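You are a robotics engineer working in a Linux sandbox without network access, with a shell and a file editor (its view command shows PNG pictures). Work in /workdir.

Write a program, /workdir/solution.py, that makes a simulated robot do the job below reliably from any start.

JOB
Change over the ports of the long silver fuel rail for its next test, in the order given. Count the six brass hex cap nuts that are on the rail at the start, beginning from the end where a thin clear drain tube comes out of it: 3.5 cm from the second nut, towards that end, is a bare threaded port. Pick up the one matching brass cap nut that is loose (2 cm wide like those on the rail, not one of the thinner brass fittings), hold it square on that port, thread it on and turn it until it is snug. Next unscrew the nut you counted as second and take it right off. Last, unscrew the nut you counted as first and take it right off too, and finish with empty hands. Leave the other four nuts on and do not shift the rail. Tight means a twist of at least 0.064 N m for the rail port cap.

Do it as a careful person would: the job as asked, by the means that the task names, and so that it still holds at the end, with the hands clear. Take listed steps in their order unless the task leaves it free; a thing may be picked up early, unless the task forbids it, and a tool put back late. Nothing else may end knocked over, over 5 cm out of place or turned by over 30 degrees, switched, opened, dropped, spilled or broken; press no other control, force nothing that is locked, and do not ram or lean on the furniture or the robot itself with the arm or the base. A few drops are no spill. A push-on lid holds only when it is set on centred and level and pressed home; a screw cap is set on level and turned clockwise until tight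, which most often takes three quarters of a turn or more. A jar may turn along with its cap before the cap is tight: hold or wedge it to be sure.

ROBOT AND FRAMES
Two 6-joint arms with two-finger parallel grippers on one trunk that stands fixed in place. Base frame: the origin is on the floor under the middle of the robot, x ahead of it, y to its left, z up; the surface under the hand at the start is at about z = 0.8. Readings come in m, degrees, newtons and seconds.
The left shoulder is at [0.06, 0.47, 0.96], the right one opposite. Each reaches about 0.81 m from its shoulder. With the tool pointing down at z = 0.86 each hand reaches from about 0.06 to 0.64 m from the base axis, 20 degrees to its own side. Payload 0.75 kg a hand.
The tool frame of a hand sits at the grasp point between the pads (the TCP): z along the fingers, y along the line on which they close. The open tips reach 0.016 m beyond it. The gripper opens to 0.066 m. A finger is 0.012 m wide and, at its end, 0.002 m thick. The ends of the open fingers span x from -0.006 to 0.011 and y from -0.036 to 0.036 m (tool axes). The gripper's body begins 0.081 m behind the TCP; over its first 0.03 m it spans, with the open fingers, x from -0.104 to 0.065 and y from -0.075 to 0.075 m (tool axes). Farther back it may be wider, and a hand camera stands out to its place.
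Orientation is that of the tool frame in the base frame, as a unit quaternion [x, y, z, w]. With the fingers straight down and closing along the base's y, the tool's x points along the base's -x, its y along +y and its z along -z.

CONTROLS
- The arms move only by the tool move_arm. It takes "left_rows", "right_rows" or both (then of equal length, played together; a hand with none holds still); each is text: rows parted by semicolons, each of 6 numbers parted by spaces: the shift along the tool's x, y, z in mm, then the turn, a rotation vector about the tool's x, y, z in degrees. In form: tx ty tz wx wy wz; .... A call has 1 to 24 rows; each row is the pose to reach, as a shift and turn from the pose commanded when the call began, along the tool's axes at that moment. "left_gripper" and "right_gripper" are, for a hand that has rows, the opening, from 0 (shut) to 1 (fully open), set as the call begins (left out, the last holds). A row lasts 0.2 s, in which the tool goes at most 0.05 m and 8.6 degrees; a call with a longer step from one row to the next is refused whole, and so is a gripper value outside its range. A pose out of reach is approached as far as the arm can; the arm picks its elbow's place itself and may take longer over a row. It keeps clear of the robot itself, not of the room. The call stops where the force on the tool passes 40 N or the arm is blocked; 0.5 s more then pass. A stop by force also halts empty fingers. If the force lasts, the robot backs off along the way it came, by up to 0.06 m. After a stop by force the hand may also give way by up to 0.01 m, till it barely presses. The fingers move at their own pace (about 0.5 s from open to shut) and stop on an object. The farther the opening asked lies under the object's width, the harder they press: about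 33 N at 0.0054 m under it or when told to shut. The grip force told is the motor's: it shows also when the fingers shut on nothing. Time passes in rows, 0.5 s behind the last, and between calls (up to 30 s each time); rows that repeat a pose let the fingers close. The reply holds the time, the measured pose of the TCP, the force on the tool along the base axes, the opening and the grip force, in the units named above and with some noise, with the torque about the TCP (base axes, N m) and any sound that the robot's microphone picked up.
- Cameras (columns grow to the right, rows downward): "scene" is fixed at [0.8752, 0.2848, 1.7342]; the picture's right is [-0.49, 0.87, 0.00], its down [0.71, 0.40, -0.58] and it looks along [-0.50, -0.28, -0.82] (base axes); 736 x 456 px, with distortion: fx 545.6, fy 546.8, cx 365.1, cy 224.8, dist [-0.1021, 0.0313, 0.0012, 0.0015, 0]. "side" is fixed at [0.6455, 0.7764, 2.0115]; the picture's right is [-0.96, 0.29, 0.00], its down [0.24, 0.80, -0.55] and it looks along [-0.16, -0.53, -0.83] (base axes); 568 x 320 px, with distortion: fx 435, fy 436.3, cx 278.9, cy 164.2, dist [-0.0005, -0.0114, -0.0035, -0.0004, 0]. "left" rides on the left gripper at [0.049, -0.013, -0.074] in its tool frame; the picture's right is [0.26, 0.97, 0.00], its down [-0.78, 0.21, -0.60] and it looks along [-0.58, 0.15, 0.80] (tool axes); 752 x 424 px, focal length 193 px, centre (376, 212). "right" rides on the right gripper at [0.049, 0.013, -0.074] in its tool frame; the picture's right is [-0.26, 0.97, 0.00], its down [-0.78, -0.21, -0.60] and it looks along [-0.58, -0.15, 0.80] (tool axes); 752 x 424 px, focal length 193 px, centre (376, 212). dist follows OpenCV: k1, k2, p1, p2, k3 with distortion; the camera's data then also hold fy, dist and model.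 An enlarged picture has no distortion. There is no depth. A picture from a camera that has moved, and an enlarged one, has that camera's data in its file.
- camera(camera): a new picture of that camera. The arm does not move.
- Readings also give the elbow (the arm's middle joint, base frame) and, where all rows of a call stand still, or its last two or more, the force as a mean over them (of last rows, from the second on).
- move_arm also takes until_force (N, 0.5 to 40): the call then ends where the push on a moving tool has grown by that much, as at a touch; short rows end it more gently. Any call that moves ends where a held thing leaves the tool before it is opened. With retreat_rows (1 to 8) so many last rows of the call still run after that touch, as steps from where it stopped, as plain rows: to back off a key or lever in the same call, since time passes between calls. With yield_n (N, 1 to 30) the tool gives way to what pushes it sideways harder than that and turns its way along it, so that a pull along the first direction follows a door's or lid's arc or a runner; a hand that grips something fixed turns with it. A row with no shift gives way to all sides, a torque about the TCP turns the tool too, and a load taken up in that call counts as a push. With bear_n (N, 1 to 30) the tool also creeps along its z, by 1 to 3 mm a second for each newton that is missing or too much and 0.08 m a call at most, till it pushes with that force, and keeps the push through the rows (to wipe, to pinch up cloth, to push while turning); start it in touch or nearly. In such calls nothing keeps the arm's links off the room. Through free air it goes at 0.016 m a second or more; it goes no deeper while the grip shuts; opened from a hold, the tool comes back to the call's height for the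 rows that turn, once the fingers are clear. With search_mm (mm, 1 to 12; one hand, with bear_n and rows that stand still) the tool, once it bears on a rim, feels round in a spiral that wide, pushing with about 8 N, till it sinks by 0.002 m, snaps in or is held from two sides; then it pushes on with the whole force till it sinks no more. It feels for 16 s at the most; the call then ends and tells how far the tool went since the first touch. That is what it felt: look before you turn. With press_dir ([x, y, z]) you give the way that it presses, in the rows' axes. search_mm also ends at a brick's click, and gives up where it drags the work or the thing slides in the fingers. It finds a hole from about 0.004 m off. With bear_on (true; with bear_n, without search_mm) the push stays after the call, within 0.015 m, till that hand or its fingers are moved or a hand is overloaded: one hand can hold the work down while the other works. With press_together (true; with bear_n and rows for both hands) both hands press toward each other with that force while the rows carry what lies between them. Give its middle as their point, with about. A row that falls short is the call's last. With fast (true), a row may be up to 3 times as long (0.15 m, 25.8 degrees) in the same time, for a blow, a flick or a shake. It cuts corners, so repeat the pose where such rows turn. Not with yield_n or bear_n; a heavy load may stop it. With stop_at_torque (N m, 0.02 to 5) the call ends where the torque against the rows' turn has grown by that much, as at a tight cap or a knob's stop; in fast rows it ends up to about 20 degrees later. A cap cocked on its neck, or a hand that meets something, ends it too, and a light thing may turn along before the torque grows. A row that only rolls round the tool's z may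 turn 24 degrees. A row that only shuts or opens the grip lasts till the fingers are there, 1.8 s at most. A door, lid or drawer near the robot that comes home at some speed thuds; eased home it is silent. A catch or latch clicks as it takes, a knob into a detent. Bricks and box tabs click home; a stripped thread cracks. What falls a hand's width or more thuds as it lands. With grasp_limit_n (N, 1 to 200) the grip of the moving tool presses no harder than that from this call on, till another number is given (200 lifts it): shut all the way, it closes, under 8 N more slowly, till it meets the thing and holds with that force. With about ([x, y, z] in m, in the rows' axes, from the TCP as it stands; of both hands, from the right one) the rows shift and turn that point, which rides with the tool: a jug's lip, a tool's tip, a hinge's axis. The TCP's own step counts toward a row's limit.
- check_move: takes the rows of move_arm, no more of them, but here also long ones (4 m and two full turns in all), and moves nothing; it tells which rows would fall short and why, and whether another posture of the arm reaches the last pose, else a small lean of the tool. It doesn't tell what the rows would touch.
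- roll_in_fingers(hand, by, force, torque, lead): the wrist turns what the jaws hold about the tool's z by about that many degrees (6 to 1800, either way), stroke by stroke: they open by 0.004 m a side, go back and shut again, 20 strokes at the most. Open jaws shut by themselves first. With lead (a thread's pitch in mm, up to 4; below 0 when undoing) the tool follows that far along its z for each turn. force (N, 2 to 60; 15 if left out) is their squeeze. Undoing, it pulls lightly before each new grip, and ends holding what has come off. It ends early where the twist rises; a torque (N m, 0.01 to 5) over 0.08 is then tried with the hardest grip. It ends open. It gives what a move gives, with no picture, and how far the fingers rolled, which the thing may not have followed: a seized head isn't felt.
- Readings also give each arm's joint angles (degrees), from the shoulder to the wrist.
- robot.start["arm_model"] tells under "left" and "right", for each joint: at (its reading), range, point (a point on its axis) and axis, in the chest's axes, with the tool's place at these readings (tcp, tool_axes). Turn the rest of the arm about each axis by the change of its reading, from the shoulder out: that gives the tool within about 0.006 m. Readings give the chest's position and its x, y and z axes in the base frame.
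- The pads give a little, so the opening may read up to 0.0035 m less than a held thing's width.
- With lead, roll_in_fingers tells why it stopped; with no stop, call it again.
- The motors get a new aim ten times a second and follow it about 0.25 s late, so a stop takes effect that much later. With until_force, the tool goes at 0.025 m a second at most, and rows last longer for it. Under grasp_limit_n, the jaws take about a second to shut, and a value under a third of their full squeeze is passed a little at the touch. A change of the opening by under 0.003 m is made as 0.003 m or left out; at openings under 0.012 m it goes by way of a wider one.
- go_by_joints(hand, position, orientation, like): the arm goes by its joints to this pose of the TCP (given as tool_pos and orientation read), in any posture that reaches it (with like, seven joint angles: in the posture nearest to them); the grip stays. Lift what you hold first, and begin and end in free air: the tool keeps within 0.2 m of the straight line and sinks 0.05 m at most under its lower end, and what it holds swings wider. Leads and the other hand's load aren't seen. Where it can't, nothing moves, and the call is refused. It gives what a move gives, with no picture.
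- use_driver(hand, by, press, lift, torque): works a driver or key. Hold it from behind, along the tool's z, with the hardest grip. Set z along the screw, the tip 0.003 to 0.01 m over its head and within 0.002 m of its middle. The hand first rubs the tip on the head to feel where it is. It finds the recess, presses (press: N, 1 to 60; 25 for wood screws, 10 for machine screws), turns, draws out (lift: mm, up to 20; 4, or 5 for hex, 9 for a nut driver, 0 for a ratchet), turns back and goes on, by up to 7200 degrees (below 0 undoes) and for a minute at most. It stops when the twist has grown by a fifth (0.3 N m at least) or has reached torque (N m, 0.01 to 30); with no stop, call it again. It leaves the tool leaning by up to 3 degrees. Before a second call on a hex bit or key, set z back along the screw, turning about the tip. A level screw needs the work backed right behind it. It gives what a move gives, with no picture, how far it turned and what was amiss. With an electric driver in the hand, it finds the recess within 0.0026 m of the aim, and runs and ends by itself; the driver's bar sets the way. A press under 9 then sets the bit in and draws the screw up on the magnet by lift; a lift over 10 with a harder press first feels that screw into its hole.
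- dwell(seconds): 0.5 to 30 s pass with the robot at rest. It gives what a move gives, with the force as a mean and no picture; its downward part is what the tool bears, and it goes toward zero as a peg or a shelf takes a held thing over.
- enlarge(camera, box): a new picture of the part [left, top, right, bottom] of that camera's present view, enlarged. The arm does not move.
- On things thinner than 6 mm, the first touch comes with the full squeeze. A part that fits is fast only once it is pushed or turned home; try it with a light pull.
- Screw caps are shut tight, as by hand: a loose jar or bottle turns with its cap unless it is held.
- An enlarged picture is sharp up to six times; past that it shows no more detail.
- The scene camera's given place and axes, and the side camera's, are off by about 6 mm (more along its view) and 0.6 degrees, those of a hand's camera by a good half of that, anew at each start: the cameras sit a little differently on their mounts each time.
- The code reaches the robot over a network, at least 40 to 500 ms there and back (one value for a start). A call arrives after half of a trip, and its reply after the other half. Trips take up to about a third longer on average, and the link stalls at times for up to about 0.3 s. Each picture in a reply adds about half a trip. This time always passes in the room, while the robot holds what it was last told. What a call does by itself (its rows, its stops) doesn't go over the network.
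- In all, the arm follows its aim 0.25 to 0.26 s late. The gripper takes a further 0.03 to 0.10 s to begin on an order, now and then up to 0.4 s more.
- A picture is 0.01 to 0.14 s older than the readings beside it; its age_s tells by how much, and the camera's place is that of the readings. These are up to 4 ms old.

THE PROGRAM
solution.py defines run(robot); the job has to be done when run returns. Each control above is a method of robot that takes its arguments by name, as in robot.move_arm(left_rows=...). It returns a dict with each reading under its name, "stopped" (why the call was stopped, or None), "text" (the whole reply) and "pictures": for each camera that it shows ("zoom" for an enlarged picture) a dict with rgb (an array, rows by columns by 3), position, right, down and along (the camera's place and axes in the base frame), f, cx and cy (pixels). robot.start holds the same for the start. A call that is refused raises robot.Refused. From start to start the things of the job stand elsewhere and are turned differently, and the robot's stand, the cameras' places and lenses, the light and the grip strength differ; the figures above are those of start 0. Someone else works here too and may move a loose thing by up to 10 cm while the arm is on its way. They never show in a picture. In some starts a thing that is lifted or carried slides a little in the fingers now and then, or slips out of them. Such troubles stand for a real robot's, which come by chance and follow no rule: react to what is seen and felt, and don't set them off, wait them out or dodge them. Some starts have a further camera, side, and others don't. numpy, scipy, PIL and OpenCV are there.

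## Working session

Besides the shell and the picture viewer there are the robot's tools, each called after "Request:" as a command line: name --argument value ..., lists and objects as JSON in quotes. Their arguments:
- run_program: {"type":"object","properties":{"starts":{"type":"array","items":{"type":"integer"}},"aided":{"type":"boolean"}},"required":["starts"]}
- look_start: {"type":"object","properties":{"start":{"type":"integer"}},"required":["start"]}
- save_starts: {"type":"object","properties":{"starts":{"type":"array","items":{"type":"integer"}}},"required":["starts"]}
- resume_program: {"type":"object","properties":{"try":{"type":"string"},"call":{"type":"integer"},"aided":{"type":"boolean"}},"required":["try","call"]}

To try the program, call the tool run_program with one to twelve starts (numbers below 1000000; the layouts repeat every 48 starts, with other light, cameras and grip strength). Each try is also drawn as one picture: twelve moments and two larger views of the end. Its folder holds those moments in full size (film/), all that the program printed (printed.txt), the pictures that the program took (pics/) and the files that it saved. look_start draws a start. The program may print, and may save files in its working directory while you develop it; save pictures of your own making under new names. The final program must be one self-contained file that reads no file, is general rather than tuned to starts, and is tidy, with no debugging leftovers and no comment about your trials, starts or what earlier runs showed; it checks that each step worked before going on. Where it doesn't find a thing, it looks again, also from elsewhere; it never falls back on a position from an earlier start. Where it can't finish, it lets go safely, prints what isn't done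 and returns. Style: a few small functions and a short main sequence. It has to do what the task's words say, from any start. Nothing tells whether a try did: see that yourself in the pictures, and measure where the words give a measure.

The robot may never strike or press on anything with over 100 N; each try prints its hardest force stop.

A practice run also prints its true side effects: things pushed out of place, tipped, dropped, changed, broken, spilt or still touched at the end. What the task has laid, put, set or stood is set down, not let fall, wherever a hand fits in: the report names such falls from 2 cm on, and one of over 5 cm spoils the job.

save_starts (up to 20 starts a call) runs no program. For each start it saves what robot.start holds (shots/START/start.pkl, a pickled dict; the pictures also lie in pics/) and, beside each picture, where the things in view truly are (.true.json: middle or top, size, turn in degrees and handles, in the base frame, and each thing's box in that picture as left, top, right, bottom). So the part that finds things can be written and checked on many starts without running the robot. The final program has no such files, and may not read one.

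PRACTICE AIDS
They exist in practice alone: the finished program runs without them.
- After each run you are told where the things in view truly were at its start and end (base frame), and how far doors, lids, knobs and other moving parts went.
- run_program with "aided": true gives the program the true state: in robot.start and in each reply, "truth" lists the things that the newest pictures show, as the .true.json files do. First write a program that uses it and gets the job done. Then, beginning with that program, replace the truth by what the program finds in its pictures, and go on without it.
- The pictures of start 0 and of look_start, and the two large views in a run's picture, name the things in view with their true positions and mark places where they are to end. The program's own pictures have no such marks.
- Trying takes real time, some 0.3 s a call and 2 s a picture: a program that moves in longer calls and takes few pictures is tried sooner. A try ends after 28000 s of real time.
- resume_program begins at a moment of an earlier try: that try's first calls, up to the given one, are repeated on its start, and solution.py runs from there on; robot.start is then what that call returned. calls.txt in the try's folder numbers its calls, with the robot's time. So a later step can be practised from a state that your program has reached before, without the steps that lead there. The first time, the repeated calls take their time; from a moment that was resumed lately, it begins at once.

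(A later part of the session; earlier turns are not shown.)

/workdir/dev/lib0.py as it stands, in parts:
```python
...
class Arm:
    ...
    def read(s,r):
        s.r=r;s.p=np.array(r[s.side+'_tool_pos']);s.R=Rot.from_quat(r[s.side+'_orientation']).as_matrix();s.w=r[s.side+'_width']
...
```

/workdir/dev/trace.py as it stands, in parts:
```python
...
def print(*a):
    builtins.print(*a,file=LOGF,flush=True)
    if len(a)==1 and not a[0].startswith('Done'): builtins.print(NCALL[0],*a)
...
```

View /workdir/dev/m.png

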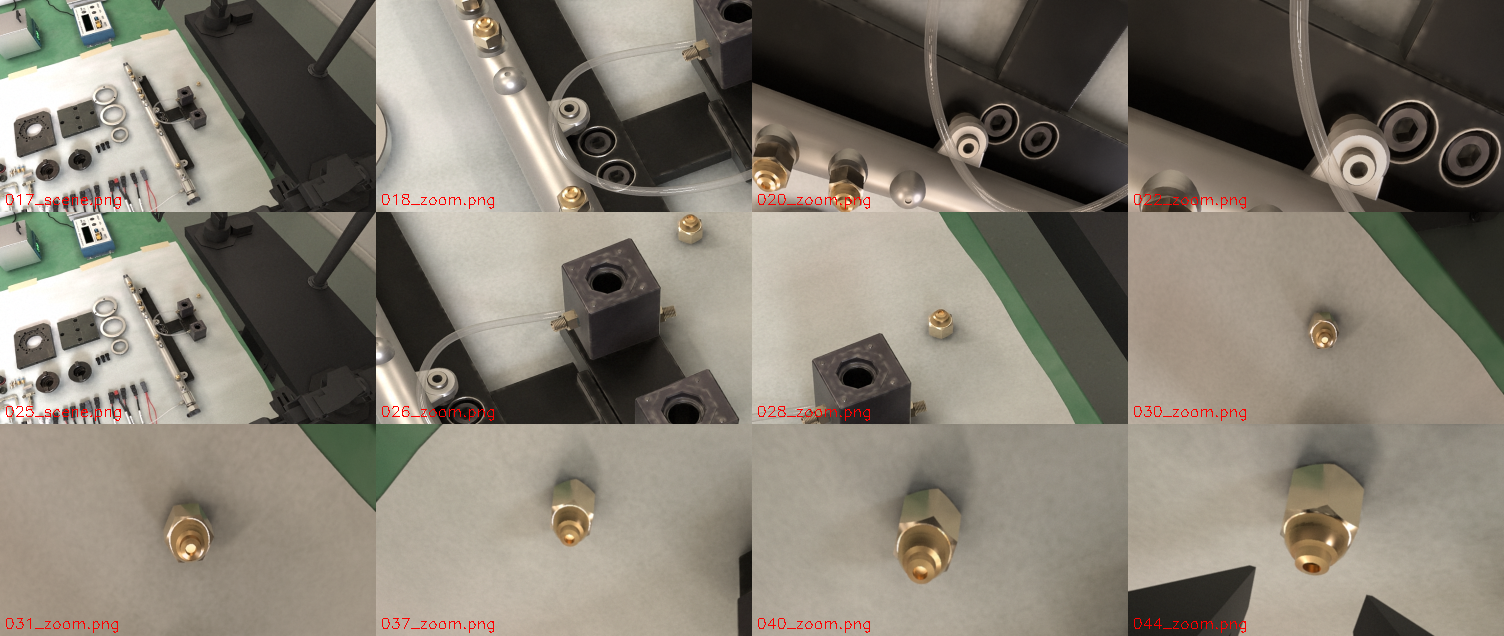

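```bash
cd /workdir && md5sum solution.py dev/final_045.py && python -c "import ast;ast.parse(open('solution.py').read());print('ok')" && wc -l solution.py
```

```text
fccd124be829b692fc8b29472c057d91  solution.py
fccd124be829b692fc8b29472c057d91  dev/final_045.py
ok
1180 solution.py
```

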